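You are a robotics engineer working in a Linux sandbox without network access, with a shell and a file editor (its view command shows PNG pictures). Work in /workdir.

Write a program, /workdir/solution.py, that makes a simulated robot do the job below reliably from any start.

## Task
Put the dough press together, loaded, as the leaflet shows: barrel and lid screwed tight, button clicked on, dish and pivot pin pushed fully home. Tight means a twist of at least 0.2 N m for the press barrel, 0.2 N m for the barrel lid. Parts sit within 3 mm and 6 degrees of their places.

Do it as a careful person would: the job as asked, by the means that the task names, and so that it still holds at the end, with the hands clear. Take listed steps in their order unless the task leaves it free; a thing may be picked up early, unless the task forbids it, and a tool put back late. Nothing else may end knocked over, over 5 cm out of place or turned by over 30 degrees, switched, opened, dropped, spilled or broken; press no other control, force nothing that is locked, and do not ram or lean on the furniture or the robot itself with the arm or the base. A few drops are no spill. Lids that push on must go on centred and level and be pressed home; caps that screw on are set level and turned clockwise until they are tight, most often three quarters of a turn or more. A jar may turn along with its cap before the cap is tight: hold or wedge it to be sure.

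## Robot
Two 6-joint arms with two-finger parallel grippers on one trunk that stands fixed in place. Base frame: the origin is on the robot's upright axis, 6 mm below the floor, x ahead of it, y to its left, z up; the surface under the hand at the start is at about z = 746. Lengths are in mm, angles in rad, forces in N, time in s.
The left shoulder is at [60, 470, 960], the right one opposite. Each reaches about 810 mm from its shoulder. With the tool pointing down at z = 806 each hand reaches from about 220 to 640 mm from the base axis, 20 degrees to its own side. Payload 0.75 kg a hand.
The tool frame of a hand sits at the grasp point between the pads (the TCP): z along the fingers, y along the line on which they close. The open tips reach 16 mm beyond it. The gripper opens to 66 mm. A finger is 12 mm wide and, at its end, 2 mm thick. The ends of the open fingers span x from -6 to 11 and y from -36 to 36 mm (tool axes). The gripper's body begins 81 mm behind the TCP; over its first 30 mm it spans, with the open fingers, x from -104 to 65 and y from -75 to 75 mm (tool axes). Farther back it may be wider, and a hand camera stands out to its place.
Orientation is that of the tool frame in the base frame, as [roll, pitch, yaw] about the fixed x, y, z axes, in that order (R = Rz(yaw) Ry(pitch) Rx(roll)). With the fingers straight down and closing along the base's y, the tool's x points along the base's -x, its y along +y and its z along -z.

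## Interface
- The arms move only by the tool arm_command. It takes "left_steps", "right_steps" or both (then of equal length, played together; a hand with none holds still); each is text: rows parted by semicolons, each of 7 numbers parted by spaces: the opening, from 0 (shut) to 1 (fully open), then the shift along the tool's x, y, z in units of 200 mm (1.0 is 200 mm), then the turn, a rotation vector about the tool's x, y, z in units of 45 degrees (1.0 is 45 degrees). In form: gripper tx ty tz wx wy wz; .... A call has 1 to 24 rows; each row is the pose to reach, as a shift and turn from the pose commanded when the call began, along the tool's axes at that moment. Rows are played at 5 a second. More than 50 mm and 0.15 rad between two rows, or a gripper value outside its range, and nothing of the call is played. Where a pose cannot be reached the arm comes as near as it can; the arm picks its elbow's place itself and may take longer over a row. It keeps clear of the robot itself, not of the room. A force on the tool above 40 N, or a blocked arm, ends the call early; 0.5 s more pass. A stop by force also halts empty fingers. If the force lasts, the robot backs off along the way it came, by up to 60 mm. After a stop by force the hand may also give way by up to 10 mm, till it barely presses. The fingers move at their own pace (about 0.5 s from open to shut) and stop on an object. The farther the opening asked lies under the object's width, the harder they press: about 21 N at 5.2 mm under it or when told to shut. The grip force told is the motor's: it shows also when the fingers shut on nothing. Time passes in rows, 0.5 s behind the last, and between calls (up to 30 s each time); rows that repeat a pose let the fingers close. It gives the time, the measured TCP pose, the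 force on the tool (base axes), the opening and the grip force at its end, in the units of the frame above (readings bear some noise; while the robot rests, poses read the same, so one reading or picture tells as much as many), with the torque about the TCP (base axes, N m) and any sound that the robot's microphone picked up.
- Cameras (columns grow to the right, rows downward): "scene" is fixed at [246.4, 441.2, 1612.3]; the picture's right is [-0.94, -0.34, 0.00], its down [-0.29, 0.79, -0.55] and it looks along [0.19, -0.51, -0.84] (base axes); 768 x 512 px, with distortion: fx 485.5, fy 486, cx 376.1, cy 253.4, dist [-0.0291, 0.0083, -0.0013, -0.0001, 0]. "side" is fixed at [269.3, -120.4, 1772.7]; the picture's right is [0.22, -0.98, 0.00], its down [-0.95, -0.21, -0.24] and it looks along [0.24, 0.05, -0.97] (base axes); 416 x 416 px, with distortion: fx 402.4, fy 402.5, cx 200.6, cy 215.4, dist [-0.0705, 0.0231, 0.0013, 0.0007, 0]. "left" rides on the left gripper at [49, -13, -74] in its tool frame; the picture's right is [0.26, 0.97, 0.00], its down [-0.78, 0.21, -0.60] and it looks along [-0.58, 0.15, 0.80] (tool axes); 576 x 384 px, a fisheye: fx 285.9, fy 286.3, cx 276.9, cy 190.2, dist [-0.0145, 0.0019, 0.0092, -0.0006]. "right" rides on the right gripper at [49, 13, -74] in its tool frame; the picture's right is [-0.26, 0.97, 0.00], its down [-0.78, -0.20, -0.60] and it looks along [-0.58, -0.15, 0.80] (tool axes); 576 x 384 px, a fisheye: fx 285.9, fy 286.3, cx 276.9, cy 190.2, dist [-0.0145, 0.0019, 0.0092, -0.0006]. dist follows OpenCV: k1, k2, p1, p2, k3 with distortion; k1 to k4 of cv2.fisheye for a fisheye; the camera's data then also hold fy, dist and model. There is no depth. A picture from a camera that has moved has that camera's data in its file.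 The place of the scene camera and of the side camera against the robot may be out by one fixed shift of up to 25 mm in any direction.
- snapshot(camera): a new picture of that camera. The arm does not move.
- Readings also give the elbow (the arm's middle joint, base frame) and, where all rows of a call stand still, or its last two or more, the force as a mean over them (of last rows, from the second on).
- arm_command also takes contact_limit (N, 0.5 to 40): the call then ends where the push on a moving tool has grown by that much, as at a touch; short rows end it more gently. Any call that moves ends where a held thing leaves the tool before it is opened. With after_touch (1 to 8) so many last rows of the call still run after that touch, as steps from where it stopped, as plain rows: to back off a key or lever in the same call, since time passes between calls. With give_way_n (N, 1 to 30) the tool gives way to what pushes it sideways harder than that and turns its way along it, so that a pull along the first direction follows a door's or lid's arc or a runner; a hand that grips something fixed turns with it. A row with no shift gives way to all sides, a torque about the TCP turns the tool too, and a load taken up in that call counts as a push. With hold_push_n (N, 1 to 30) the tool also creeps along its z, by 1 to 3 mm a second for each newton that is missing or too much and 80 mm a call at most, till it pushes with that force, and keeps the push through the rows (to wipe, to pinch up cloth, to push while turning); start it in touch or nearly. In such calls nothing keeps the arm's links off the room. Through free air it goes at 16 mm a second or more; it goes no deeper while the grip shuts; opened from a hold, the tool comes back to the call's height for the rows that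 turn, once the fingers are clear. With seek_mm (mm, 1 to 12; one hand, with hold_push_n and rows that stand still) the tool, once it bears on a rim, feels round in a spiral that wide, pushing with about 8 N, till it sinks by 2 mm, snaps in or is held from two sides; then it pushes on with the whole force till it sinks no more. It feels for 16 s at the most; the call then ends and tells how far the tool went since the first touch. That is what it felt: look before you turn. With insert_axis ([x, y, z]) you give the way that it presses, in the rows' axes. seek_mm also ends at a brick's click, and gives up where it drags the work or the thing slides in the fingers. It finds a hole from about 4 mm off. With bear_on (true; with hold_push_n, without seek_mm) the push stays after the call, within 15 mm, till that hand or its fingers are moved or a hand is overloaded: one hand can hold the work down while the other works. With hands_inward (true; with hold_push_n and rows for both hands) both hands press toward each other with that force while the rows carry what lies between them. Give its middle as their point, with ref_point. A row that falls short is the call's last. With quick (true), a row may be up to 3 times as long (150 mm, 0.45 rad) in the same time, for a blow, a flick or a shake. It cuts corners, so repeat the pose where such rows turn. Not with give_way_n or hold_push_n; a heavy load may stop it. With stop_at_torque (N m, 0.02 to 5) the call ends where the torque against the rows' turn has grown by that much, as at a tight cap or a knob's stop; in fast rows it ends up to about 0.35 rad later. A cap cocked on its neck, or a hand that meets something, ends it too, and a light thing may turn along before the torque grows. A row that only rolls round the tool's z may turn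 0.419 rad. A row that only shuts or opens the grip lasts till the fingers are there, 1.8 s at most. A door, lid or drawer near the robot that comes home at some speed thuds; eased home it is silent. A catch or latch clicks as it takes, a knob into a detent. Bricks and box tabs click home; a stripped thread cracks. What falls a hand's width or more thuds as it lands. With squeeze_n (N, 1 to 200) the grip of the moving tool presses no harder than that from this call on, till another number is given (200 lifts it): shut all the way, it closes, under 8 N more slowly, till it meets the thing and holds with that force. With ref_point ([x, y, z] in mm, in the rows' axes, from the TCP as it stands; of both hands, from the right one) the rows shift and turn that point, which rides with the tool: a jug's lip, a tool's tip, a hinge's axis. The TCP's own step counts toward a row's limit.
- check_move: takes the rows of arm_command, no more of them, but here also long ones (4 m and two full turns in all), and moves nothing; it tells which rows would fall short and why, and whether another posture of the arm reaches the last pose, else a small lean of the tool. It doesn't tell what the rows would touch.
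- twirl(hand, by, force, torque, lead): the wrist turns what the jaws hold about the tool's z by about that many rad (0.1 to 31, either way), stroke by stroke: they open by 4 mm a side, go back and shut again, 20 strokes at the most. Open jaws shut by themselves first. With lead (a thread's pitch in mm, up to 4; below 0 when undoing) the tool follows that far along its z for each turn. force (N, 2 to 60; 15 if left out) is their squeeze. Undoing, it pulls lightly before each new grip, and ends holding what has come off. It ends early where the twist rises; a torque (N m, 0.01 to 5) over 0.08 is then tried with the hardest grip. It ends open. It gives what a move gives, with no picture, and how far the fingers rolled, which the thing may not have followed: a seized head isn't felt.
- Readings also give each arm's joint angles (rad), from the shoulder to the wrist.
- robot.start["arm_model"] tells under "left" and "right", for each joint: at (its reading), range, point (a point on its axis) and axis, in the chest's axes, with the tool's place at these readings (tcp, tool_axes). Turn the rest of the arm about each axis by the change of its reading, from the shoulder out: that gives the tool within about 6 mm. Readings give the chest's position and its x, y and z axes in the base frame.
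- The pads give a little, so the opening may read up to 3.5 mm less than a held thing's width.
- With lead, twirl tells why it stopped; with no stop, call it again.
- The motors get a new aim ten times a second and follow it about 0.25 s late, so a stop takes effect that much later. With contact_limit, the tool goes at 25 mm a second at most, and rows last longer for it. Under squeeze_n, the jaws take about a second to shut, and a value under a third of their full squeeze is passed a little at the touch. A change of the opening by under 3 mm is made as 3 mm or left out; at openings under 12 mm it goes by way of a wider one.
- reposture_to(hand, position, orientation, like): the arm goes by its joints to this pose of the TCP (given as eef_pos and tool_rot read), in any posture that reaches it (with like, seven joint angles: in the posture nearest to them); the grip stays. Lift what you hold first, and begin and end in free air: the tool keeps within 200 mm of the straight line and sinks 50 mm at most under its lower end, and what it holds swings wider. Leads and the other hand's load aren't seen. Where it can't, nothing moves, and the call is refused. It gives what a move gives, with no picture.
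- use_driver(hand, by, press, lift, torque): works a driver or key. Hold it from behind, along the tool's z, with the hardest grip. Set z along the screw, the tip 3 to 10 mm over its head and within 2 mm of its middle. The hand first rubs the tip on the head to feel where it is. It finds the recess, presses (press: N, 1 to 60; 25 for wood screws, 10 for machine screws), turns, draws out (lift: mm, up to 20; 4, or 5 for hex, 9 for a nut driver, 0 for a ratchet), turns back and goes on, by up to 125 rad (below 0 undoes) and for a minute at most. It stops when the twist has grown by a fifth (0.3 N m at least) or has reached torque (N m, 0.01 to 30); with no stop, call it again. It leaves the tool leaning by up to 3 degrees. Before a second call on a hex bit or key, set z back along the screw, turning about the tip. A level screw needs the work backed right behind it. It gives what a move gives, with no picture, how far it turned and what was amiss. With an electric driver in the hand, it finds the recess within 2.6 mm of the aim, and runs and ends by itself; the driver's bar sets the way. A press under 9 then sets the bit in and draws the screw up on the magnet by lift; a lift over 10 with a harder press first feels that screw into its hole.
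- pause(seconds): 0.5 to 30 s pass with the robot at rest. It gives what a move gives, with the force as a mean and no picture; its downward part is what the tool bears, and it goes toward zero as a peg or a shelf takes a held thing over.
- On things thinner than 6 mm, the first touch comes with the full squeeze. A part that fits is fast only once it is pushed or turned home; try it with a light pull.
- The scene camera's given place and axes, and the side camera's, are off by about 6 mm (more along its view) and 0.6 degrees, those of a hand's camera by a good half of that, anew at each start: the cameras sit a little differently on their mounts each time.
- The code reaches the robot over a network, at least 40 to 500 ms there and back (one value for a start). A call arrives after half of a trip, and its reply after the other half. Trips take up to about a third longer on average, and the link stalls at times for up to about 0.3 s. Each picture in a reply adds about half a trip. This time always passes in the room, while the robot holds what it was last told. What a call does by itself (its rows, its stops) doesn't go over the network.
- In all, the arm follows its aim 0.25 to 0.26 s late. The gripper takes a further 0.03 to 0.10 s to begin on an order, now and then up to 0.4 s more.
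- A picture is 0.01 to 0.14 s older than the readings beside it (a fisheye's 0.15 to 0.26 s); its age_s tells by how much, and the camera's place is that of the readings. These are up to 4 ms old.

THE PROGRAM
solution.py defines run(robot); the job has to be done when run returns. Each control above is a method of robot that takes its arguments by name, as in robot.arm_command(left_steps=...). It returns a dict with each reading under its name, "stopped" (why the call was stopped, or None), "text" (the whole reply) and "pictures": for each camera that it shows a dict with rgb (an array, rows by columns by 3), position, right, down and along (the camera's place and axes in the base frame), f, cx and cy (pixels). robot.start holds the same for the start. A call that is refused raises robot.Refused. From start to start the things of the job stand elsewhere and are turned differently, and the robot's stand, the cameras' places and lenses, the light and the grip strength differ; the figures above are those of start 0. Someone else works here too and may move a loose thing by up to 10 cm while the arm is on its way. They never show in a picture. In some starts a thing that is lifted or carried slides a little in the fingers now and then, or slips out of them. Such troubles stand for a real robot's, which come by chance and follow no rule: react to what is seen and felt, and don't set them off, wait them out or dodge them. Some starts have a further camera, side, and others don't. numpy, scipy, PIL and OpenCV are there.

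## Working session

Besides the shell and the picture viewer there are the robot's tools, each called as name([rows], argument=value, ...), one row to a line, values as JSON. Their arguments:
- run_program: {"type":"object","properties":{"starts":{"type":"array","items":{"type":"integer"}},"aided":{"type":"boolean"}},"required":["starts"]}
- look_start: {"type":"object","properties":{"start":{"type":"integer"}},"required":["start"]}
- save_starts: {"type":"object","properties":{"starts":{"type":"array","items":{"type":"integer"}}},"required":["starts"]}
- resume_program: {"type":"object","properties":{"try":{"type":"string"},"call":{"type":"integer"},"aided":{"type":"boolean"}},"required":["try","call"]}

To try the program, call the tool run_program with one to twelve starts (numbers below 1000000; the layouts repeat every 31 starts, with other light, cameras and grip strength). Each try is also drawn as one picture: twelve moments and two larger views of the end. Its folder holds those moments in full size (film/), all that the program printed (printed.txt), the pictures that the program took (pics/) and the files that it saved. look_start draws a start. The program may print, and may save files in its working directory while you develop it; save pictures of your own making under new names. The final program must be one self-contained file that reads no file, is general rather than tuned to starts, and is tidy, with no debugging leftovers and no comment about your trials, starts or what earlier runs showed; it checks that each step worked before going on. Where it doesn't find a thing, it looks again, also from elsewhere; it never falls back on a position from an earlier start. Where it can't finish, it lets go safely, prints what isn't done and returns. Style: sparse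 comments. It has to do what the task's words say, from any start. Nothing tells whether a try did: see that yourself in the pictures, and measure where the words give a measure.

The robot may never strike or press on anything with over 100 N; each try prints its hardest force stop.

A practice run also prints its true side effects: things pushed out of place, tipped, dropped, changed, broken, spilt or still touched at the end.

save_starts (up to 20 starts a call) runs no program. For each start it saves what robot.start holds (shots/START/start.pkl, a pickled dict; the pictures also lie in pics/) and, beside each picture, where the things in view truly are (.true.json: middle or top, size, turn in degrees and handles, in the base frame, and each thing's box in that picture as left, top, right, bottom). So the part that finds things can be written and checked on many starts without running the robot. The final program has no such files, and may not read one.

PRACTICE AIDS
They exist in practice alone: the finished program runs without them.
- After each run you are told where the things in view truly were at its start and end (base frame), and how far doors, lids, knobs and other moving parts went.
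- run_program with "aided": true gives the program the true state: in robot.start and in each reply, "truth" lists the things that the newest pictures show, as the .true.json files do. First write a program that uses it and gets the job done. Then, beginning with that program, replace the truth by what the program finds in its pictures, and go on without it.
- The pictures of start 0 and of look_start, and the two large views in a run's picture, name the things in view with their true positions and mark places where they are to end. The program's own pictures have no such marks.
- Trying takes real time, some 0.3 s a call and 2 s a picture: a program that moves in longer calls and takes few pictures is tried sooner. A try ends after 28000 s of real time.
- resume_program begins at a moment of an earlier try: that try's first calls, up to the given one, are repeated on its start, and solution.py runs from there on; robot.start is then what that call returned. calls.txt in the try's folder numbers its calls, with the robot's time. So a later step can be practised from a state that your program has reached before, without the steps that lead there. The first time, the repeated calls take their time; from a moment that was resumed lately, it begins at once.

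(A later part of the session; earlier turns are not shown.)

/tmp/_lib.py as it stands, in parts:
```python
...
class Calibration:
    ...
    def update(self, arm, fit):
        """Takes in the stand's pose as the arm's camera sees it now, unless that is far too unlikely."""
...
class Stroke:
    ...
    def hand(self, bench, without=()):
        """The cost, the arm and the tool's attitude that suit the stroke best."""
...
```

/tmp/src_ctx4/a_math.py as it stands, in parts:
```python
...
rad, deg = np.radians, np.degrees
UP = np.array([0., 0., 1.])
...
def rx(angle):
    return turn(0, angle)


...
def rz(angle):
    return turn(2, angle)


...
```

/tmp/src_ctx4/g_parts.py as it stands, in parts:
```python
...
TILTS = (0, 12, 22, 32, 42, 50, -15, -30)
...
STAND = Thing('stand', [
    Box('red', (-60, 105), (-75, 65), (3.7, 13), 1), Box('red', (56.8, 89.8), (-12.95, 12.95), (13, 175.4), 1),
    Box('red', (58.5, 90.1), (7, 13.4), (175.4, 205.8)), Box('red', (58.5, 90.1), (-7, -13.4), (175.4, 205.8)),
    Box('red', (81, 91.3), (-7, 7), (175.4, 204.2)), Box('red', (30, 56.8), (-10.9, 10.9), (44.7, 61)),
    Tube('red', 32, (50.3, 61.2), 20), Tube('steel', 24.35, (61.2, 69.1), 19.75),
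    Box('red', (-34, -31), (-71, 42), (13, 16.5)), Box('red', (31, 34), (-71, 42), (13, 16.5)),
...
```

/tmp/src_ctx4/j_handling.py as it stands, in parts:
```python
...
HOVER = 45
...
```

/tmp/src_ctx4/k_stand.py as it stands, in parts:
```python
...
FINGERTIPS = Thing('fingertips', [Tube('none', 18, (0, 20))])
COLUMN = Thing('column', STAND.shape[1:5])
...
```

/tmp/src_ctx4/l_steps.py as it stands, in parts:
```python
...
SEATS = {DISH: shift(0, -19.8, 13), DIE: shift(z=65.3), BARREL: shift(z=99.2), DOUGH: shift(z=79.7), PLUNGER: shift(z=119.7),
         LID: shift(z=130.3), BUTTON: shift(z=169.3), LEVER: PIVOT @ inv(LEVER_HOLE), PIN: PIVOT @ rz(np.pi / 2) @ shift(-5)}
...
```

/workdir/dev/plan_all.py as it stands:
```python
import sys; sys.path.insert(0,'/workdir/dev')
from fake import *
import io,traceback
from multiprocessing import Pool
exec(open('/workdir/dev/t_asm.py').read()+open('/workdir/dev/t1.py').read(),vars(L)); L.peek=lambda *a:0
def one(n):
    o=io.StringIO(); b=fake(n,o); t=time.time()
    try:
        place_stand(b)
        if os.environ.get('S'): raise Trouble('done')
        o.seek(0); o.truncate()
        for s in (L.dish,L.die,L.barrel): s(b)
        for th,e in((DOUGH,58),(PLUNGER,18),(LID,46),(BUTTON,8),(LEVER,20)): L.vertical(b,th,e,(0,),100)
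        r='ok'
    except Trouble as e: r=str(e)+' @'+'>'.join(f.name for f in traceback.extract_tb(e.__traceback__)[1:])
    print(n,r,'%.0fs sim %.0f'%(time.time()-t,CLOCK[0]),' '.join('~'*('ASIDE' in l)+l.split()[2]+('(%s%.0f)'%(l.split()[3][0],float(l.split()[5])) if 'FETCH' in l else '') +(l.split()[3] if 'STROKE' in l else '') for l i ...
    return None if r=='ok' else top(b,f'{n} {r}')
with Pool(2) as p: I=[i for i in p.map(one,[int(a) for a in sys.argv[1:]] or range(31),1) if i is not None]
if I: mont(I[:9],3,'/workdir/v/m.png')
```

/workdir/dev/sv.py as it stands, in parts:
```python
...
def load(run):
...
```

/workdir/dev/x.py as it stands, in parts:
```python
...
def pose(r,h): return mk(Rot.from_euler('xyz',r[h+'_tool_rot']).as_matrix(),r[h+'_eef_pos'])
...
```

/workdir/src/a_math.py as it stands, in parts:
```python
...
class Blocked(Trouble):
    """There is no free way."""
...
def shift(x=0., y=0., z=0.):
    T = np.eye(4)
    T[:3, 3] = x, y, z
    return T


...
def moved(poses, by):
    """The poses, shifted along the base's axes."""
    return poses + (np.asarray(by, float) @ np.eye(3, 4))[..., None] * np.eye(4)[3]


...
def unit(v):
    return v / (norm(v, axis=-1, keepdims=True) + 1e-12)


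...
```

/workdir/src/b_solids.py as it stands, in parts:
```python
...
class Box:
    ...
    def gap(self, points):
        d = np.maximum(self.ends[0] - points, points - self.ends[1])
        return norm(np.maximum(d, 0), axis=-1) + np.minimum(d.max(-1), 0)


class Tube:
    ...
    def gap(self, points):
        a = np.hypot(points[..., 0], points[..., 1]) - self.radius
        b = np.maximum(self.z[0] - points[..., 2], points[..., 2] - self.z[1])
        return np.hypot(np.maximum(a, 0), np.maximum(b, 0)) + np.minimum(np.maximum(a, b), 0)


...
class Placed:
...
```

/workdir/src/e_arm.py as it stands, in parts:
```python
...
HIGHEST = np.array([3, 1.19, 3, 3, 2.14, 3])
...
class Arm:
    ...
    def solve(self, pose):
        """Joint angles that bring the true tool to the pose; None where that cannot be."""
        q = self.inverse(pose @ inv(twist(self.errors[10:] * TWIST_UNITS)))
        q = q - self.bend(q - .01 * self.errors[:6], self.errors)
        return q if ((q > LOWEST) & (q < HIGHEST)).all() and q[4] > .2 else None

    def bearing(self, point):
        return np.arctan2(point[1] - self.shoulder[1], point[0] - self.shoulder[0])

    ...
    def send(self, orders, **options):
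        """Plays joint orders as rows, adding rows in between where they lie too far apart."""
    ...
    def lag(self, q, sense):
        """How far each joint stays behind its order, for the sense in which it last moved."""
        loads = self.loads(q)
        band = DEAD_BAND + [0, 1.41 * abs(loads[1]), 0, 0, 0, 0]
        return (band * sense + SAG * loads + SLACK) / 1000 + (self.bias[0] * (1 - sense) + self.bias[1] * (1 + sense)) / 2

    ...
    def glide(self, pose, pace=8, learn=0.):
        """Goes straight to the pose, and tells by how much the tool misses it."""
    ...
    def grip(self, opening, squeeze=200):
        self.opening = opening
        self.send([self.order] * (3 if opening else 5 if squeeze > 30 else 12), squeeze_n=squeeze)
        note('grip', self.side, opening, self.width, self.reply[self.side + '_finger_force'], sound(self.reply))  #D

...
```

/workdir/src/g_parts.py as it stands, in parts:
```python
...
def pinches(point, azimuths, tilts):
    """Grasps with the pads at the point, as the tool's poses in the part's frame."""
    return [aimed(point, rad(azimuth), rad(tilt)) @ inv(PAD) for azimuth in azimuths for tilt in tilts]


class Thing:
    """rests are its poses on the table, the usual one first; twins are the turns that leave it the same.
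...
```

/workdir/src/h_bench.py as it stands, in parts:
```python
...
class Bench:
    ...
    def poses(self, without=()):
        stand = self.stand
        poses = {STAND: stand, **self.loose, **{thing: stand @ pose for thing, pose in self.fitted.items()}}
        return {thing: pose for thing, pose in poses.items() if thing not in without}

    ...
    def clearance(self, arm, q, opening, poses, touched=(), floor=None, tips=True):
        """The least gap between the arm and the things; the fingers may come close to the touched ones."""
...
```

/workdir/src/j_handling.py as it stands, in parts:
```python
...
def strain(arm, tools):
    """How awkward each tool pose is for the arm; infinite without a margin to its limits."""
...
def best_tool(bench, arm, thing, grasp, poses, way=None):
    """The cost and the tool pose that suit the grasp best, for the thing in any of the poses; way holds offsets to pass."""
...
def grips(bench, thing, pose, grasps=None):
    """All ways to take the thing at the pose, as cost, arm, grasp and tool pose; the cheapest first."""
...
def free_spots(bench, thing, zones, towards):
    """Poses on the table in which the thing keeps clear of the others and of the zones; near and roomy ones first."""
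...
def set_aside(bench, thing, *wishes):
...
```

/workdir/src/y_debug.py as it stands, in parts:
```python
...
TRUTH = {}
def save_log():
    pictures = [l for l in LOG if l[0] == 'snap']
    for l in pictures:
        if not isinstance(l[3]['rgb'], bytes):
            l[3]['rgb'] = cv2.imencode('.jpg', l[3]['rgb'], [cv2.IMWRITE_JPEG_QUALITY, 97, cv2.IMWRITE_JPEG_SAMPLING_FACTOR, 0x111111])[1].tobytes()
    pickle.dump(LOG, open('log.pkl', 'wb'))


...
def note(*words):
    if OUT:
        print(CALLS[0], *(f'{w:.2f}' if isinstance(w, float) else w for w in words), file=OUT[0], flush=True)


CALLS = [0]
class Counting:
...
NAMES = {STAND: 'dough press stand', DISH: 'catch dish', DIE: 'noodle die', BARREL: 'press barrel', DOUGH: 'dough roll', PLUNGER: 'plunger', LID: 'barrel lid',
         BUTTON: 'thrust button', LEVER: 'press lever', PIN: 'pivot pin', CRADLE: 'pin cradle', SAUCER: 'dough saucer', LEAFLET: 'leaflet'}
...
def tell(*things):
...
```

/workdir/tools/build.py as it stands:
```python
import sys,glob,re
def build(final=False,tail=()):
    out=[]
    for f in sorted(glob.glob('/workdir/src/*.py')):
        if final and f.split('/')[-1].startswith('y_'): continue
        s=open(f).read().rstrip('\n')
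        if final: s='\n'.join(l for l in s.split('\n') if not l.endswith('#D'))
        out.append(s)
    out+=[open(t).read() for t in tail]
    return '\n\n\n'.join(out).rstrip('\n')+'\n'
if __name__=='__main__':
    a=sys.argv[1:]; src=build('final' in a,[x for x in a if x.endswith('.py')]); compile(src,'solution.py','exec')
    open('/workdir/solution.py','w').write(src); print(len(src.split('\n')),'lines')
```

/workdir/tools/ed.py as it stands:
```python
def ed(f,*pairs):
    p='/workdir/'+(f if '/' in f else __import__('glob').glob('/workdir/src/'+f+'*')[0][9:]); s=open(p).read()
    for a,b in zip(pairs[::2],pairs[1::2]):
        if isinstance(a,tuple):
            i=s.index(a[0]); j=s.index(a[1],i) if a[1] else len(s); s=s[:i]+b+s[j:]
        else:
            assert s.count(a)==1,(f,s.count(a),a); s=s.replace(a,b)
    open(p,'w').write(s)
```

```bash
cd /workdir && python3 - <<'EOF'
import sys; sys.path.insert(0,'/workdir/tools')
from ed import ed
ed('c_',"heights = (16, 8, 0) * tips + (-10, -22, -36, -52, -66)","heights = (16, 8, 0, -10, -22, -36, -52, -66)[0 if tips else 3:]")
EOF
S=1 V=1 timeout 550 python3 dev/plan_all.py 0 1 2 5 2>&1 | tail -60 | cut -c1-250
```

```text
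0 PLAN 2.78 6 ('tow', 390, 105, -17, 'die')
0 ASIDE die left -> [250.  60. 734.] cost 0.15 tried 0
0 hand left [ 0.2  -0.36 -0.91]
0 PLAN 0.00 1
0 ASIDE plunger right -> [250. -30. 734.] cost 0.01 tried 0
1 ok 4+0s sim 110 [390 105 -17] T ~die . ~plu
0 PLAN 3.09 2 ('tow', 410, 45, -54, 'die', 'plunger')
0 ASIDE die left -> [325. 120. 747.] cost 0.02 tried 0
0 ASIDE plunger right -> [ 445. -135.  747.] cost 0.03 tried 0
0 hand left [-0.12 -0.39 -0.91]
0 PLAN 0.00 1
2 ok 2+0s sim 112 [410  45 -54] T ~die ~plu .
0 PLAN 10.71 23 ('shove', 523, -9, -136, 'die', 'barrel', 'lid') ('shove', 494, -31, -118, 'die', 'lid') ('tow', 410, 45, -92, 'die', 'barrel')
0 ASIDE die left -> [490. 165. 746.] cost 0.01 tried 0
0 ASIDE barrel right -> [ 355.  -180.   774.7] cost 0.86 tried 0
0 ASIDE lid right -> [ 430. -270.  746.] cost 0.01 tried 0
0 hand right [ 0.15  0.54 -0.83]
0 PLAN 6.28 7 ('shove', 494, -31, -118) ('tow', 410, 45, -92)
0 hand left [ 0.05 -0.4  -0.91]
0 PLAN 4.36 4 ('tow', 410, 45, -92)
0 hand left [ 0.13 -0.38 -0.91]
0 PLAN 0.00 1
0 ok 11+0s sim 182 [410  45 -92] S ~die ~bar ~lid S T .
0 PLAN 8.79 8 ('shove', 402, 0, 66) ('shove', 474, 97, 11) ('tow', 410, 75, 14) ('shove', 409, 26, -21, 'dish')
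0 hand left [-0.09 -0.4  -0.91]
0 PLAN 6.86 6 ('shove', 474, 97, 11) ('tow', 410, 75, 14) ('shove', 409, 26, -21, 'dish')
0 hand left [ 0.24  0.01 -0.97]
0 PLAN 4.94 5 ('tow', 410, 75, 14) ('shove', 409, 26, -21, 'dish')
0 hand left [ 0.18 -0.37 -0.91]
0 PLAN 2.63 2 ('shove', 409, 26, -21, 'dish')
0 ASIDE dish left -> [535. 240. 744.] cost 0.04 tried 0
0 hand left [ 0.08 -0.4  -0.91]
0 PLAN 0.00 1
5 ok 7+0s sim 145 [409  26 -21] S S T S ~dis .
```

```bash
cd /workdir && timeout 570 python3 dev/plan_all.py 2>&1 | tail -60 | cut -c1-330
```

```text
1 ok 4+11s sim 782 [390 105 -17] T ~die . ~plu dis(l-0 0.2) die(l15 0.2) bar(l-55 1.0) ~bar bar(l55 1.0) dou(l-0 0.0) plu(l-0 0.0) lid(l-22 0.1) but(r-32 0.5) ~lev lev(l-0 0.0) pin(r-32 0.5)
2 the barrel is out of reach @screw_barrel_on>lower>fetch>draw_nearer 2+2s sim 216 [410  45 -54] T ~die ~plu . dis(l-0 0.1) die(l15 0.3)
0 ok 11+8s sim 708 [410  45 -92] S ~die ~bar ~lid S T . dis(l-0 0.1) die(l15 0.2) bar(l45 0.7) dou(l-12 0.1) plu(r30 0.5) ~lid lid(l-32 0.3) but(l-32 0.3) ~lev lev(r-32 0.5) pin(r-12 0.2)
4 the barrel is out of reach @screw_barrel_on>lower>fetch>draw_nearer 2+1s sim 197 [ 409   62 -101] S ~lid ~but . dis(l-0 0.0) die(l15 0.2)
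3 the lever is out of reach @lay_lever_in>fetch>draw_nearer 2+9s sim 660 [390  75 -90] T ~plu ~but . dis(l-0 0.1) die(l15 0.2) bar(l-145 0.4) ~bar bar(r55 1.5) dou(l-0 0.0) plu(l-0 0.0) ~lid lid(l-0 0.0) but(l-12 0.1)
5 ok 7+10s sim 850 [409  26 -21] S S T S ~dis . ~dis dis(r-0 0.0) die(l15 0.2) bar(l45 0.7) ~bar bar(l45 0.7) dou(l-12 0.0) plu(l-12 0.0) lid(r-22 0.2) but(l-12 0.1) ~lev lev(l-12 0.2) pin(r-22 0.2)
6 ok 4+7s sim 678 [390  45 -47] T ~die ~bar . ~plu dis(l-0 0.1) die(l15 0.3) bar(l180 0.0) dou(l-12 0.1) plu(l-22 0.1) lid(r30 0.4) but(l-22 0.1) ~lev lev(l-12 0.1) pin(r-12 0.2)
7 the lever is out of reach @lay_lever_in>fetch>draw_nearer 4+7s sim 660 [410  45 -53] T ~bar ~lid . dis(l-0 0.1) die(l15 0.3) bar(l-12 0.1) ~bar bar(l35 0.5) dou(l-12 0.1) plu(r-22 0.2) lid(l-22 0.1) but(l-42 0.6)
8 no hand can reach the stand @place_stand>make_stroke 0+12s sim 115 [ 566  -46 -152] S ~lev S ~lid ~but
10 ok 2+6s sim 572 [390  45 -73] T ~dis . dis(l-0 0.1) die(l15 0.2) bar(l-125 1.0) dou(l-12 0.1) plu(l-22 0.1) lid(r-42 0.7) but(l-12 0.1) lev(r30 0.9) pin(r-12 0.2)
9 ok 4+8s sim 712 [368 -24 -98] S S . dis(l-0 0.1) die(l15 0.2) bar(l45 0.7) ~bar bar(l45 0.7) dou(l-12 0.1) plu(l-12 0.2) lid(r-12 0.2) but(l-22 0.1) lev(r-12 0.1) pin(r-12 0.3)
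12 no hand can reach the stand @place_stand>make_stroke 0+3s sim 54 [ 410  131 -178] S ~die ~lid
11 no place to move the barrel to @screw_barrel_on>lower>fetch>set_aside>find_spot 4+7s sim 351 [390 -15 -73] T ~dis ~die ~plu . dis(l-0 0.1) die(r15 0.3) bar(l55 1.1)
13 the lever is out of reach @lay_lever_in>fetch>draw_nearer 8+8s sim 736 [410  45 -53] S T ~dis ~die ~plu . dis(l-0 0.1) die(l15 0.3) <bar bar(r45 0.7) ~bar bar(l35 0.5) dou(l-12 0.1) plu(l-22 0.1) lid(r30 0.6) but(r-32 0.3)
14 the lever is out of reach @lay_lever_in>fetch>draw_nearer 5+5s sim 601 [385  52 -32] S ~plu S ~die ~bar ~but . dis(l-0 0.9) die(l15 0.2) bar(l45 0.7) dou(l-0 0.0) plu(r-22 0.2) lid(r30 0.4) but(l-0 0.1)
16 ok 3+8s sim 630 [389  26 -21] T S . ~dis dis(r-22 0.5) die(l15 0.2) bar(l45 0.7) dou(l-12 0.1) plu(l-12 0.1) lid(r-22 0.2) but(l-12 0.1) ~lev lev(l-12 0.1) pin(r-22 0.2)
15 no place to move the barrel to @screw_barrel_on>lower>fetch>set_aside>find_spot 5+8s sim 401 [384  26 -27] T ~bar ~lid ~but S . ~dis dis(r-0 0.0) die(l15 0.2) bar(r-135 0.7)
18 the barrel is out of reach @screw_barrel_on>lower>fetch>draw_nearer 2+2s sim 152 [422  80 -46] S . dis(l-0 0.1) die(l15 0.3)
19 no hand can reach the stand @place_stand>make_stroke 0+5s sim 110 [390  75  29] T ~dis ~die ~plu S
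17 ok 4+10s sim 772 [ 390   15 -101] T ~die ~bar ~lid . dis(l-0 0.1) die(l-22 0.2) bar(r-145 1.2) ~bar bar(l65 1.4) dou(l-12 0.1) plu(l-12 0.1) lid(r15 0.5) but(r-22 0.2) lev(r-22 0.2) pin(r-12 0.3)
20 no place to move the dish to @slide_dish_in>fetch>set_aside>find_spot 4+2s sim 145 [410 105 -12] T ~die ~bar ~but .
21 no place to move the barrel to @screw_barrel_on>lower>fetch>set_aside>find_spot 5+7s sim 363 [390  45 -44] T ~bar ~lid ~lev . dis(l-0 0.2) die(l15 0.3) bar(r-135 0.7)
22 no place to move the dish to @slide_dish_in>fetch>set_aside>find_spot 8+3s sim 199 [418  52  -9] T ~bar ~but S ~plu S .
24 ok 1+7s sim 560 [ 405   86 -128] . ~die dis(l-0 0.0) die(l15 0.1) bar(l-115 1.4) dou(l-0 0.1) ~plu plu(l-0 0.0) lid(l-50 0.9) but(r-32 0.6) lev(r-32 0.6) pin(r-0 1.3)
23 no place to move the barrel to @screw_barrel_on>lower>fetch>set_aside>find_spot 2+9s sim 336 [410  45 -30] T ~plu . ~dis dis(r-0 0.0) die(l15 0.2) bar(l45 0.7)
25 no place to move the dish to @slide_dish_in>fetch>set_aside>find_spot 3+3s sim 117 [390  75 -12] T ~die ~bar .
27 no place to move the barrel to @screw_barrel_on>lower>fetch>set_aside>find_spot 1+10s sim 297 [409  45 -34] S . ~dis dis(r-22 0.4) die(r-32 0.4) bar(l-135 0.7)
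26 ok 8+8s sim 662 [ 381   11 -121] S T ~die ~but S S . dis(l-0 0.0) die(l15 0.2) bar(l35 0.5) dou(l-12 0.1) plu(r-12 0.1) lid(r-12 0.4) but(r-12 0.2) lev(r-22 0.1) pin(r-0 0.4)
29 ok 3+12s sim 663 [ 370  105 -131] T . dis(l-0 0.0) die(l-22 0.3) bar(l45 0.7) ~bar bar(l55 1.0) dou(l-0 0.1) plu(l-12 0.1) lid(l-12 0.1) but(l-32 0.3) lev(r-32 0.8) pin(r-12 1.6)
30 ok 4+7s sim 608 [390  45 -78] S ~dis T . dis(l-0 0.1) die(l15 0.2) bar(l-135 0.7) dou(l-12 0.1) plu(r-22 0.3) lid(r-42 0.9) but(r-22 0.2) lev(r-32 0.6) pin(r-12 0.2)
28 ok 23+7s sim 678 [403 128 -60] S ~dis ~lev T T ~plu . dis(l-0 0.1) die(l-22 0.3) bar(l45 0.7) dou(l-0 0.0) plu(l-0 0.0) lid(l-22 0.1) but(r-42 0.8) lev(l-22 0.2) pin(l-12 0.4)
```

```bash
cd /workdir && python3 - <<'EOF'
import pickle
d=pickle.load(open('shots/0/start.pkl','rb'))
for s in ('left','right'):
    m=d['arm_model'][s]
    print([j['range'] for j in m['joints']] if 'joints' in m else m)
EOF
grep -h "out of reach" runs/*/out.txt runs/*/printed.txt 2>/dev/null | cut -c1-250 | head; grep -h travel runs/*/out.txt | sed 's/.*q \[//' | awk '{print $2}' | sort -n | tail -3
```

```text
{'at': [1.0945, 0.55728, 0.0, 0.81053, 0.00052, 1.79001, 1.09397], 'range': [[-3.05433, 3.05433], [-1.81514, 1.22173], [0.0, 0.0], [0.03491, 3.10669], [-3.05433, 3.05433], [-1.8326, 2.19911], [-3.05433, 3.05433]], 'point': [[60.0, 470.0, -48.0], [60.0, 470.0, 0.0], [60.0, 470.0, 0.0], [155.9, 284.1, 223.1], [245.7, 110.0, 263.4], [290.6, 22.9, 283.5], [289.8, 24.4, 178.8]], 'axis': [[0.0, 0.0, -1.0], [0.8887, 0.4585, 0.0], [0.0, 0.0, 0.0], [0.8887, 0.4585, 0.0], [-0.4491, 0.8705, -0.2015], [0.8888, 0.4584, -0.0005], [0.0079, -0.0143, 0.9999]], 'slides': [False, False, False, False, False, False, False], 'tcp': [289.1, 25.8, 83.8], 'tool_axes': [[-1.0, -0.0002, 0.0071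], [-0.0001, 0.9999, 0.0143], [-0.0071, 0.0143, -0.9999]]}
{'at': [0.86254, 0.02077, 0.0, 1.41267, -0.00017, 1.7181, 0.86097], 'range': [[-3.05433, 3.05433], [-1.81514, 1.22173], [0.0, 0.0], [0.03491, 3.10669], [-3.05433, 3.05433], [-1.8326, 2.19911], [-3.05433, 3.05433]], 'point': [[60.0, -470.0, -48.1], [60.0, -470.0, 0.0], [60.0, -470.0, 0.0], [102.8, -420.1, 298.7], [231.6, -269.6, 326.1], [296.1, -194.4, 339.8], [295.4, -195.1, 235.1]], 'axis': [[0.0, 0.0, 1.0], [-0.7595, 0.6505, 0.0], [0.0, 0.0, 0.0], [-0.7595, 0.6505, 0.0], [0.6443, 0.7524, 0.137], [-0.7595, 0.6505, -0.0001], [-0.0063, -0.0076, -1.0]], 'slides': [False, False, False, False, False, False, False], 'tcp': [294.9, -195.9, 140.1], 'tool_axes': [[-1.0, -0.0007, 0.0055], [-0.0008, 1.0, -0.0076], [-0.0055, -0.0076, -1.0]]}
    raise Trouble(f'the {self.side} arm stopped: {reply["stopped"] or "out of reach"}')
    raise Trouble(f'the {self.side} arm stopped: {reply["stopped"] or "out of reach"}')
    raise Trouble(f'the {self.side} arm stopped: {reply["stopped"] or "out of reach"}')
    raise Trouble(f'the {self.side} arm stopped: {reply["stopped"] or "out of reach"}')
1.03
1.05
1.06
```

```bash
cd /workdir && python3 - <<'EOF'
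import sys; sys.path.insert(0,'/workdir/tools')
from ed import ed
ed('e_',"HIGHEST = np.array([3, 1.19,","HIGHEST = np.array([3, 1.218,","orders.append(q + self.lag(q, self.sense))","orders.append(np.minimum(q + self.lag(q, self.sense), HIGHEST))")
ed('j_',("    within = ((q > [-2.9","    leaning ="),"""    within = ((q > [-2.9, -1.7, .52, -2.9, .28, -2.85]) & (q < [2.9, 1.205, 2.9, 2.9, 2.08, 2.85])).all(-1)
    within &= (tools[..., 2, 2] < -.4) & (abs(tools[..., 2, 1]) < .66)
    over = np.maximum(abs(q[..., 1:]) * [1, -1, 1, -1, 1] + [-1.1, .95, -.8, .6, -2.3], 0) ** 2 @ [150, 6, 1, 5, 2]
""","for take in takes[:8]]","for take in takes]",
"""    for rank, spot in enumerate(free_spots(bench, thing, zones, towards)[:300]):
        puts = [(best_tool(bench, take[1], thing, take[2], spot @ thing.twins), take) for take in takes]
        cost, goal, take = min(((cost + take[0], goal, take) for (cost, goal), take in puts), key=first)
        if cost < np.inf:
            grasps = [grasp for grasp in thing.grasps if min(onward(arm, grasp) for arm in bench.arms) < np.inf]
            cost += min((grip[0] + onward(*grip[1:3]) for grip in grips(bench, thing, spot, grasps)), default=np.inf)
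        if cost < np.inf:
            plans.append((cost + .15 * len(plans), take, goal @ inv(take[2])))
""","""    for rank, spot in enumerate(free_spots(bench, thing, zones, towards)[:400]):
        later, _, _ = cheapest(retakes, spot)
        cost, take, goal = cheapest(takes * int(later < np.inf), spot)
        if cost < np.inf:
            plans.append((cost + later + .15 * len(plans), take, goal @ inv(take[2])))
""","""onward prices that next grip.\"\"\"
    plans = []
""","""onward prices that next grip.\"\"\"
    def cheapest(options, spot):
        best = np.inf, None, None
        for option in options:
            if option[0] < best[0]:
                cost, tool = best_tool(bench, option[1], thing, option[2], spot @ thing.twins)
                best = min(best, (cost + option[0], option, tool), key=first)
        return best

    plans, retakes = [], sorted(((onward(*grip), *grip) for grip in itertools.product(bench.arms, thing.grasps)), key=first)
""")
ed('g_',"""[grasp for z in (-26, 0, 26) for grasp in pinches((0, 0, z), [0], (-30, -45, -60, -75, -90, -105, -120, -135, -150))])""",
"""[rz(rad(roll)) @ grasp for roll in (0, 5, 10) for z in (-29, 0, 29) for grasp in pinches((0, 0, z), [0], range(-140, -30, 10))])""",
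"""drags=[grasp for x in (-15, 45, 76) for grasp in pinches((x, 0, 2), (0, 180), TILTS)])""",
"""drags=[rx(rad(roll)) @ grasp for roll in (0, -13, 13, -24, 24) for x in (-15, 50, 86)
                     for grasp in pinches((x, 0, 2 + abs(roll) / 6), (0, 180), TILTS[:6])])""")
ed('l_',"np.array([390., 35., -70.]), np.array([35., 70., 45.])","np.array([390., 35., -78.]), np.array([35., 70., 38.])",
"""        return [(STAND, pose) for pose in self.poses[::-2]] + [(FINGERTIPS, shift(*tip)) for tip in self.tips[::3]]""",
"""        return [(STAND, pose) for pose in self.poses[::-2]] + [(FINGERS, tool) for tool in moved(self.attitude, self.tips[::3])]""",
("    def hand(self","PUSHING = "),'''    def choose_hand(self, bench):
        """Chooses the arm and the tool's attitude that suit the stroke best, and gives their cost."""
        options, ends, ways = [], self.tips[[0, -1]], unit(self.tips[[1, -1]] - self.tips[[0, -2]])
        for arm in bench.arms:
            attitudes = rz(arm.bearing(ends[0])) @ PUSHING
            costs = strain(arm, moved(attitudes, np.r_[self.tips[::-4], ends[:1], ends + UP * HOVER][:, None])).max(0)
            costs += 12 * np.maximum(.2 - attitudes[:, :3, 2] @ ways.T, 0).max(1) ** 2 + 20 * np.maximum(.9 + attitudes[:, 2, 2], 0)
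            options += [(cost, arm, attitude) for cost, attitude in zip(costs, attitudes) if cost < 9]
        for cost, self.arm, self.attitude in sorted(options, key=first):
            if self.misses(bench, bench.loose):
                return cost
        return np.inf

    def misses(self, bench, obstacles):
        return all(bench.clearance(self.arm, self.arm.solve(moved(self.attitude, self.tips[i])), 0,
                                   {**obstacles, STAND: self.poses[i], COLUMN: self.poses[i]}, [STAND]) > 11 for i in self.checks)


''',"""        some = np.linspace(0, len(self.poses) - 1, 6).astype(int)
        gaps = FOOTPRINT.gap((points - self.poses[some, None, :3, 3]) @ self.poses[some, :3, :3])
        return gaps[0], np.minimum(gaps, norm(points[:, :2] - self.tips[some, None, :2], axis=-1) - 16).min(0)
""","""        gaps = FOOTPRINT.gap((points - self.poses[self.checks, None, :3, 3]) @ self.poses[self.checks, :3, :3])
        return gaps[0], np.minimum(gaps, norm(points[:, :2] - self.tips[self.checks, None, :2], axis=-1) - 16).min(0)
""","""poses]), tips
""","""poses]), tips
        self.checks, self.arm, self.attitude = np.linspace(0, len(poses), 5).astype(int), None, None
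""","plan[-1][0].hand(supposed)[0]","plan[-1][0].choose_hand(supposed)",
"""    _, arm, attitude = stroke.hand(bench)
    if arm is None:
        raise Blocked('no hand can reach the stand')
""","    arm, attitude = stroke.arm, stroke.attitude\n",
"""            for thing in near:
                set_aside(bench, thing, zones, bench.loose[thing][:2, 3])
""","""            for thing, pose in bench.poses([STAND, *fixed]).items():
                if thing in near or not stroke.misses(bench, {thing: pose}):
                    set_aside(bench, thing, zones, pose[:2, 3])
""","""        for part in np.array_split(tools[1:], 1 + len(tools) // 4):
            for tool in part[-1:]:
                miss = arm.glide(moved(tool, lead), 6) + lead
""","""        for part in np.array_split(tools[1:], 1 + len(tools) // 4):
            miss = arm.glide(moved(part[-1], lead), 6) + lead
""","""            if thing in HOLDERS:
                least = min((price / 4 + min(seated(arm, grasp)[0], least + 1.5)
                             for price, arm, grasp, _ in grips(bench, thing, bench.loose[thing])), default=np.inf)
            cost += least
""","""            cost += min((price / 4 + min(seated(arm, grasp)[0], least + 2.5) for price, arm, grasp, _ in grips(bench, thing, poses[thing])),
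                        default=np.inf if thing in HOLDERS else least + 2.5)
""","def work_cost(bench):","def work_cost(bench, poses):","work_cost(supposed) - 3.5","work_cost(supposed, bench.loose) - 3.5")
ed('g_',"FINGERTIPS = Thing('fingertips', [Tube('none', 18, (0, 20))])","FINGERS = Thing('fingers', [Tube('none', 30, (-60, -50)), Tube('none', 14, (6, 16))])")
EOF
timeout 570 python3 dev/plan_all.py 2>&1 | tail -60 | cut -c1-330
```

```text
1 ok 5+10s sim 809 [410  75 -64] S ~lev T . ~die dis(l-0 0.1) die(l15 0.2) bar(l-55 1.0) ~bar bar(l45 0.7) dou(l-0 0.0) plu(l-12 0.0) lid(l-22 0.1) but(r-32 0.5) ~lev lev(l-22 0.2) pin(r-22 0.2)
0 ok 11+7s sim 680 [410  45 -92] S ~die ~bar ~lid S T . dis(l-0 0.1) die(l15 0.2) bar(l45 0.7) dou(l-12 0.1) plu(r30 0.5) ~lid lid(l-32 0.3) but(l-32 0.3) lev(r-32 0.5) pin(r-12 0.2)
2 ok 2+9s sim 689 [410  45 -54] T ~die ~plu . dis(l-0 0.1) die(l15 0.3) <bar bar(l-125 1.0) dou(l-12 0.1) plu(r-22 0.3) lid(r30 0.6) but(l-12 0.1) <lev ~lev lev(l-12 0.1) pin(r-12 0.3)
3 ok 2+10s sim 783 [390  75 -90] T ~plu ~but . dis(l-0 0.1) die(l15 0.2) bar(l-145 0.4) ~bar bar(l55 1.0) dou(l-0 0.0) plu(l-0 0.0) ~lid lid(l-0 0.0) but(l-12 0.1) <lev lev(l-42 1.0) pin(r-22 0.3)
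4 ok 2+9s sim 651 [ 409   62 -101] S ~lid ~but . dis(l-0 0.0) die(l15 0.2) <bar bar(l-135 0.7) dou(l-0 0.1) plu(l-22 0.2) ~lid lid(l-12 0.1) but(r30 0.6) <lev lev(r-32 0.4) pin(r-12 0.3)
5 ok 5+9s sim 855 [417  55 -41] S ~but S ~bar S . dis(l-0 0.5) die(l15 0.3) bar(l125 1.0) ~bar bar(l55 1.0) dou(l-12 0.1) plu(l-12 0.1) lid(l-32 0.3) but(l-12 0.1) ~lev lev(l-12 0.1) pin(r-22 0.2)
6 ok 4+7s sim 678 [390  45 -47] T ~die ~bar . ~plu dis(l-0 0.1) die(l15 0.3) bar(l180 0.0) dou(l-12 0.1) plu(l-22 0.1) lid(r30 0.4) but(l-22 0.1) ~lev lev(l-12 0.1) pin(r-12 0.2)
7 no place to move the lever to @lay_lever_in>fetch>set_aside>find_spot 4+9s sim 679 [410  45 -53] T ~bar ~lid . dis(l-0 0.1) die(l15 0.3) bar(l-12 0.1) ~bar bar(l35 0.5) dou(l-12 0.1) plu(r-22 0.2) lid(l-22 0.1) but(l-42 0.6) <lev
9 ok 3+8s sim 712 [368 -24 -98] S S . dis(l-0 0.1) die(l15 0.2) bar(l45 0.7) ~bar bar(l45 0.7) dou(l-12 0.1) plu(l-12 0.2) lid(r-12 0.2) but(l-22 0.1) lev(r-12 0.1) pin(r-12 0.3)
8 ok 17+7s sim 786 [390  15 -74] S ~lev S ~lid ~but T ~bar ~plu . dis(l-0 0.1) die(l15 0.2) bar(l168 0.1) dou(l-12 0.1) plu(l-12 0.1) lid(r15 0.4) but(r-22 0.2) ~lev lev(r30 0.4) pin(r-12 0.2)
10 ok 3+6s sim 595 [390  15 -73] T ~dis ~plu . dis(l-0 0.1) die(l15 0.2) bar(l-125 1.0) dou(l-12 0.1) plu(r-22 0.2) lid(r15 0.5) but(l-12 0.1) lev(r30 0.4) pin(r-0 0.4)
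11 ok 4+8s sim 762 [390 -15 -73] T ~dis ~die ~plu . dis(l-0 0.1) die(r15 0.3) bar(l55 1.1) ~bar bar(l35 0.5) dou(l-12 0.1) plu(l-12 0.2) lid(r15 0.2) but(r-12 0.1) lev(r-22 0.2) pin(r-12 0.2)
12 ok 8+9s sim 754 [ 396   67 -125] S ~die ~bar ~lid S ~plu ~lid . ~dis dis(l-0 0.0) die(l-12 0.5) bar(l180 0.1) dou(l-0 0.1) plu(l-22 0.1) ~lid lid(l-12 0.1) but(l-22 0.1) lev(r-32 0.3) pin(r-0 0.9)
13 ok 4+11s sim 822 [410  45 -66] T ~dis ~die ~plu . dis(l-0 0.1) die(l15 0.2) ~bar bar(l-12 0.0) ~bar bar(l35 0.5) dou(l-12 0.0) plu(l-22 0.1) lid(r-42 0.7) but(r-32 0.3) <lev lev(r-42 1.7) pin(r-12 0.2)
14 ok 4+7s sim 740 [413  81 -52] S ~plu S ~die ~bar . ~but dis(l-0 0.1) die(l15 0.3) bar(l55 1.0) dou(l-0 0.0) plu(r-32 0.5) lid(r-42 0.7) but(l-12 0.1) <lev ~lev lev(l-32 0.3) pin(r-22 0.2)
16 ok 4+7s sim 632 [375   1 -41] T S ~plu . ~dis dis(r-12 0.1) die(l15 0.3) bar(l45 0.7) dou(l-12 0.0) plu(l-12 0.0) lid(r15 0.2) but(l-12 0.0) lev(r30 1.3) pin(r-12 0.2)
15 ok 7+12s sim 888 [360  36 -53] T ~dis ~lid ~but S ~bar ~plu . dis(l-0 0.1) die(l15 0.3) bar(r158 0.3) ~bar bar(r45 0.7) dou(l-0 0.0) plu(l-0 0.0) lid(l-22 0.1) but(l-0 0.0) <lev lev(r30 1.2) pin(r-12 0.2)
18 ok 1+8s sim 611 [422  80 -46] S . dis(l-0 0.1) die(l15 0.3) <bar bar(r45 0.7) dou(l-0 0.0) plu(r-32 0.4) lid(r-42 0.7) but(r-32 0.5) <lev ~lev lev(l-12 0.1) pin(r-22 0.3)
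17 ok 4+9s sim 772 [ 390   15 -101] T ~die ~bar ~lid . dis(l-0 0.1) die(l-22 0.2) bar(r-145 1.2) ~bar bar(l45 0.7) dou(l-12 0.1) plu(l-12 0.1) lid(r15 0.5) but(r-22 0.2) lev(r-22 0.2) pin(r-12 0.3)
20 no place to move the lever to @lay_lever_in>fetch>set_aside>find_spot 5+6s sim 585 [428  83 -31] T ~bar ~plu ~but S ~die . dis(l-0 0.6) die(l15 0.2) bar(l-0 0.0) dou(l-22 0.1) plu(r-32 0.5) lid(r-42 0.6) but(r-32 0.6)
19 ok 7+10s sim 902 [372  28 -44] T ~dis ~die ~plu S ~bar S . dis(l-0 0.4) die(l15 0.3) bar(l35 0.5) ~bar bar(l45 0.7) dou(l-12 0.1) plu(r-12 0.2) lid(r-22 0.2) but(r-22 0.2) ~lev lev(l-12 0.1) pin(r-12 0.2)
21 ok 4+9s sim 813 [390  45 -44] T ~bar ~lid ~lev . dis(l-0 0.2) die(l15 0.3) bar(r-135 0.7) ~bar bar(l35 0.5) dou(l-0 0.1) plu(r-22 0.1) lid(r-32 0.4) but(r-22 0.2) ~lev lev(l-12 0.1) pin(r-12 0.2)
22 ok 10+6s sim 721 [429  85 -26] T ~bar ~but S ~plu S . dis(l-0 1.1) die(l15 0.2) bar(r45 0.7) dou(l-0 0.0) plu(l-0 0.0) lid(l-22 0.1) but(l-0 0.1) ~lev lev(l-12 0.1) pin(r-32 0.4)
23 ok 3+9s sim 785 [410  75 -35] T ~die . ~plu dis(l-0 0.3) die(l15 0.3) bar(l65 1.4) ~bar bar(l45 0.7) dou(l-0 0.0) plu(l-12 0.1) lid(r-42 0.6) but(r-32 0.3) ~lev lev(l-12 0.1) pin(r-22 0.4)
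24 ok 1+6s sim 559 [ 405   86 -128] . ~die dis(l-0 0.0) die(l15 0.1) bar(l-115 1.4) dou(l-0 0.1) ~plu plu(l-0 0.0) lid(l-42 0.6) but(r-32 0.6) lev(r-32 0.6) pin(r-0 1.3)
25 ok 4+10s sim 817 [368  31 -47] T ~die ~bar S . dis(l-0 0.2) die(l15 0.3) bar(l-0 0.0) ~bar bar(l35 0.5) dou(l-0 0.1) plu(r-22 0.1) lid(r-22 0.3) but(l-12 0.1) ~lev lev(l-12 0.1) pin(r-12 0.2)
26 ok 7+7s sim 673 [ 352   46 -115] S T ~die ~but S S . dis(l-0 0.0) die(l15 0.2) bar(l35 0.4) dou(l-0 0.0) plu(r-12 0.5) lid(l-32 0.3) but(r-22 0.1) lev(r-22 0.2) pin(r-12 0.3)
27 ok 3+10s sim 779 [392  26 -52] S S . ~but dis(l-0 0.2) die(r-32 0.4) bar(l-135 0.7) ~bar bar(l45 0.7) dou(l-12 0.1) plu(l-12 0.1) lid(r30 0.4) but(r-22 0.2) ~lev lev(l-12 0.1) pin(r-12 0.2)
28 ok 18+7s sim 691 [439  81 -81] S ~dis ~lev T S . ~plu dis(l-0 0.1) die(l-22 0.3) bar(l45 0.7) dou(l-12 0.1) plu(l-12 0.1) lid(l-22 0.1) but(r-42 0.8) lev(l-0 0.6) pin(r-22 0.3)
29 ok 10+12s sim 747 [ 388   81 -123] T ~plu ~lid S . dis(l-0 0.0) die(l-22 0.2) bar(l45 0.7) ~bar bar(l-55 1.0) dou(l-0 0.1) plu(l-22 0.1) lid(l-42 0.6) but(r-32 0.5) lev(r-32 0.4) pin(r-12 0.9)
30 ok 5+7s sim 608 [390  45 -78] S ~dis T . dis(l-0 0.1) die(l15 0.2) bar(l-135 0.7) dou(l-12 0.1) plu(r-22 0.3) lid(r-42 0.9) but(r-22 0.2) lev(r-32 0.6) pin(r-12 0.2)
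```

```bash
cd /workdir && ls runs/023_start9 runs/023_start9/pics | head -40; du -sh runs; df -h /workdir | tail -1; cat > dev/t_run.py <<'EOF'
import glob as _g
_run, _attempt, _Bench = run, attempt, Bench


def attempt(bench, step, *more):
    _attempt(bench, step, *more)
    bench.left.send([bench.left.order])
    names = lambda d: {t.name: p for t, p in d.items()}
    arms = [{k: v for k, v in vars(a).items() if k not in ('robot', 'reply', 'partner', 'held')} for a in bench.arms]
    rest = {k: v for k, v in vars(bench).items() if k not in ('robot', 'arms', 'left', 'right', 'loose', 'fitted', 'calibration')}
    t = bench.left.reply['t']
    pickle.dump(dict(step=step.__name__, calls=CALLS[0], key=np.r_[bench.left.q, bench.right.q], t=t, arms=arms, loose=names(bench.loose), fitted=names(bench.fitted), rest=rest,
                     state=bench.calibration.state, cov=bench.calibration.covariance) | dict(rest=rest | dict(ground=(bench.ground.solid.ends, bench.ground.at))), open(f'cp_{CALLS[0]}_{step.__name__}.pkl', 'wb'))
    note('CHECKPOINT', step.__name__, t, 'cpu', time.process_time()); save_log()


def run(robot):
    global Bench, wake
    robot = Counting(robot)
    if robot.start['t'] > 1:
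        robot.start.setdefault('pictures', {})
        for s in ('left', 'right'):
            robot.start['pictures'][s] = pickle.load(open('/workdir/shots/0/start.pkl', 'rb'))['pictures'][s]
        bench = _Bench(robot); key = np.r_[bench.left.q, bench.right.q]
        cp = min((pickle.load(open(f, 'rb')) for f in _g.glob('/workdir/runs/*/cp_*.pkl')), key=lambda c: 100 * abs(c['key'] - key).max() + abs(c['t'] - robot.start['t']))
        note('RESUME', cp['step'], cp['t'], robot.start['t'], abs(cp['key'] - key).max() * 1000)
        by = {t.name: t for t in NAMES}; CALLS[0] = cp['calls']
        for a, d in zip(bench.arms, cp['arms']):
            vars(a).update(d); a.adrift = True
        vars(bench).update(cp['rest']); bench.ground = Placed(Box('none', *bench.ground[0].T), bench.ground[1])
        bench.loose, bench.fitted = ({by[k]: v for k, v in cp[w].items()} for w in ('loose', 'fitted'))
        bench.calibration.state, bench.calibration.covariance = cp['state'], cp['cov']
        Bench, wake = lambda robot: bench, lambda bench: None
        for name in list(STEPS):
            if STEPS.pop(name).__name__ == cp['step']: break
    try:
        _run(robot)
    except Exception as e:
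        import traceback; note(traceback.format_exc()); print('FAILED', repr(e))
    if TRUTH:
        robot.snapshot(camera='scene'); note('FINAL'); tell(STAND, *SEATS)
    save_log()
EOF
sed -i '/robot = Counting(robot)  #D/d' src/m_run.py; rm -f runs/*/cp_*.pkl; python3 tools/build.py dev/t_run.py
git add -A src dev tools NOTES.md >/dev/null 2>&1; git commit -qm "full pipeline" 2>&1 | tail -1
```

```text
runs/023_start9:
calls.txt
cp_534_button.pkl
cp_565_lever.pkl
cp_603_pin.pkl
film
film.png
log.pkl
out.txt
pics
printed.txt
solution.py

runs/023_start9/pics:
558_left.json
558_left.png
564_left.json
564_left.png
567_left.json
567_left.png
569_left.json
569_left.png
573_right.json
573_right.png
586_left.json
586_left.png
587_right.json
587_right.png
591_right.json
591_right.png
596_right.json
596_right.png
602_right.json
602_right.png
605_right.json
605_right.png
607_right.json
607_right.png
623_left.json
623_left.png
563M	runs
/dev/vda        252G  2.2G   80G   3% /
2127 lines
bash: line 255: git: command not found
```

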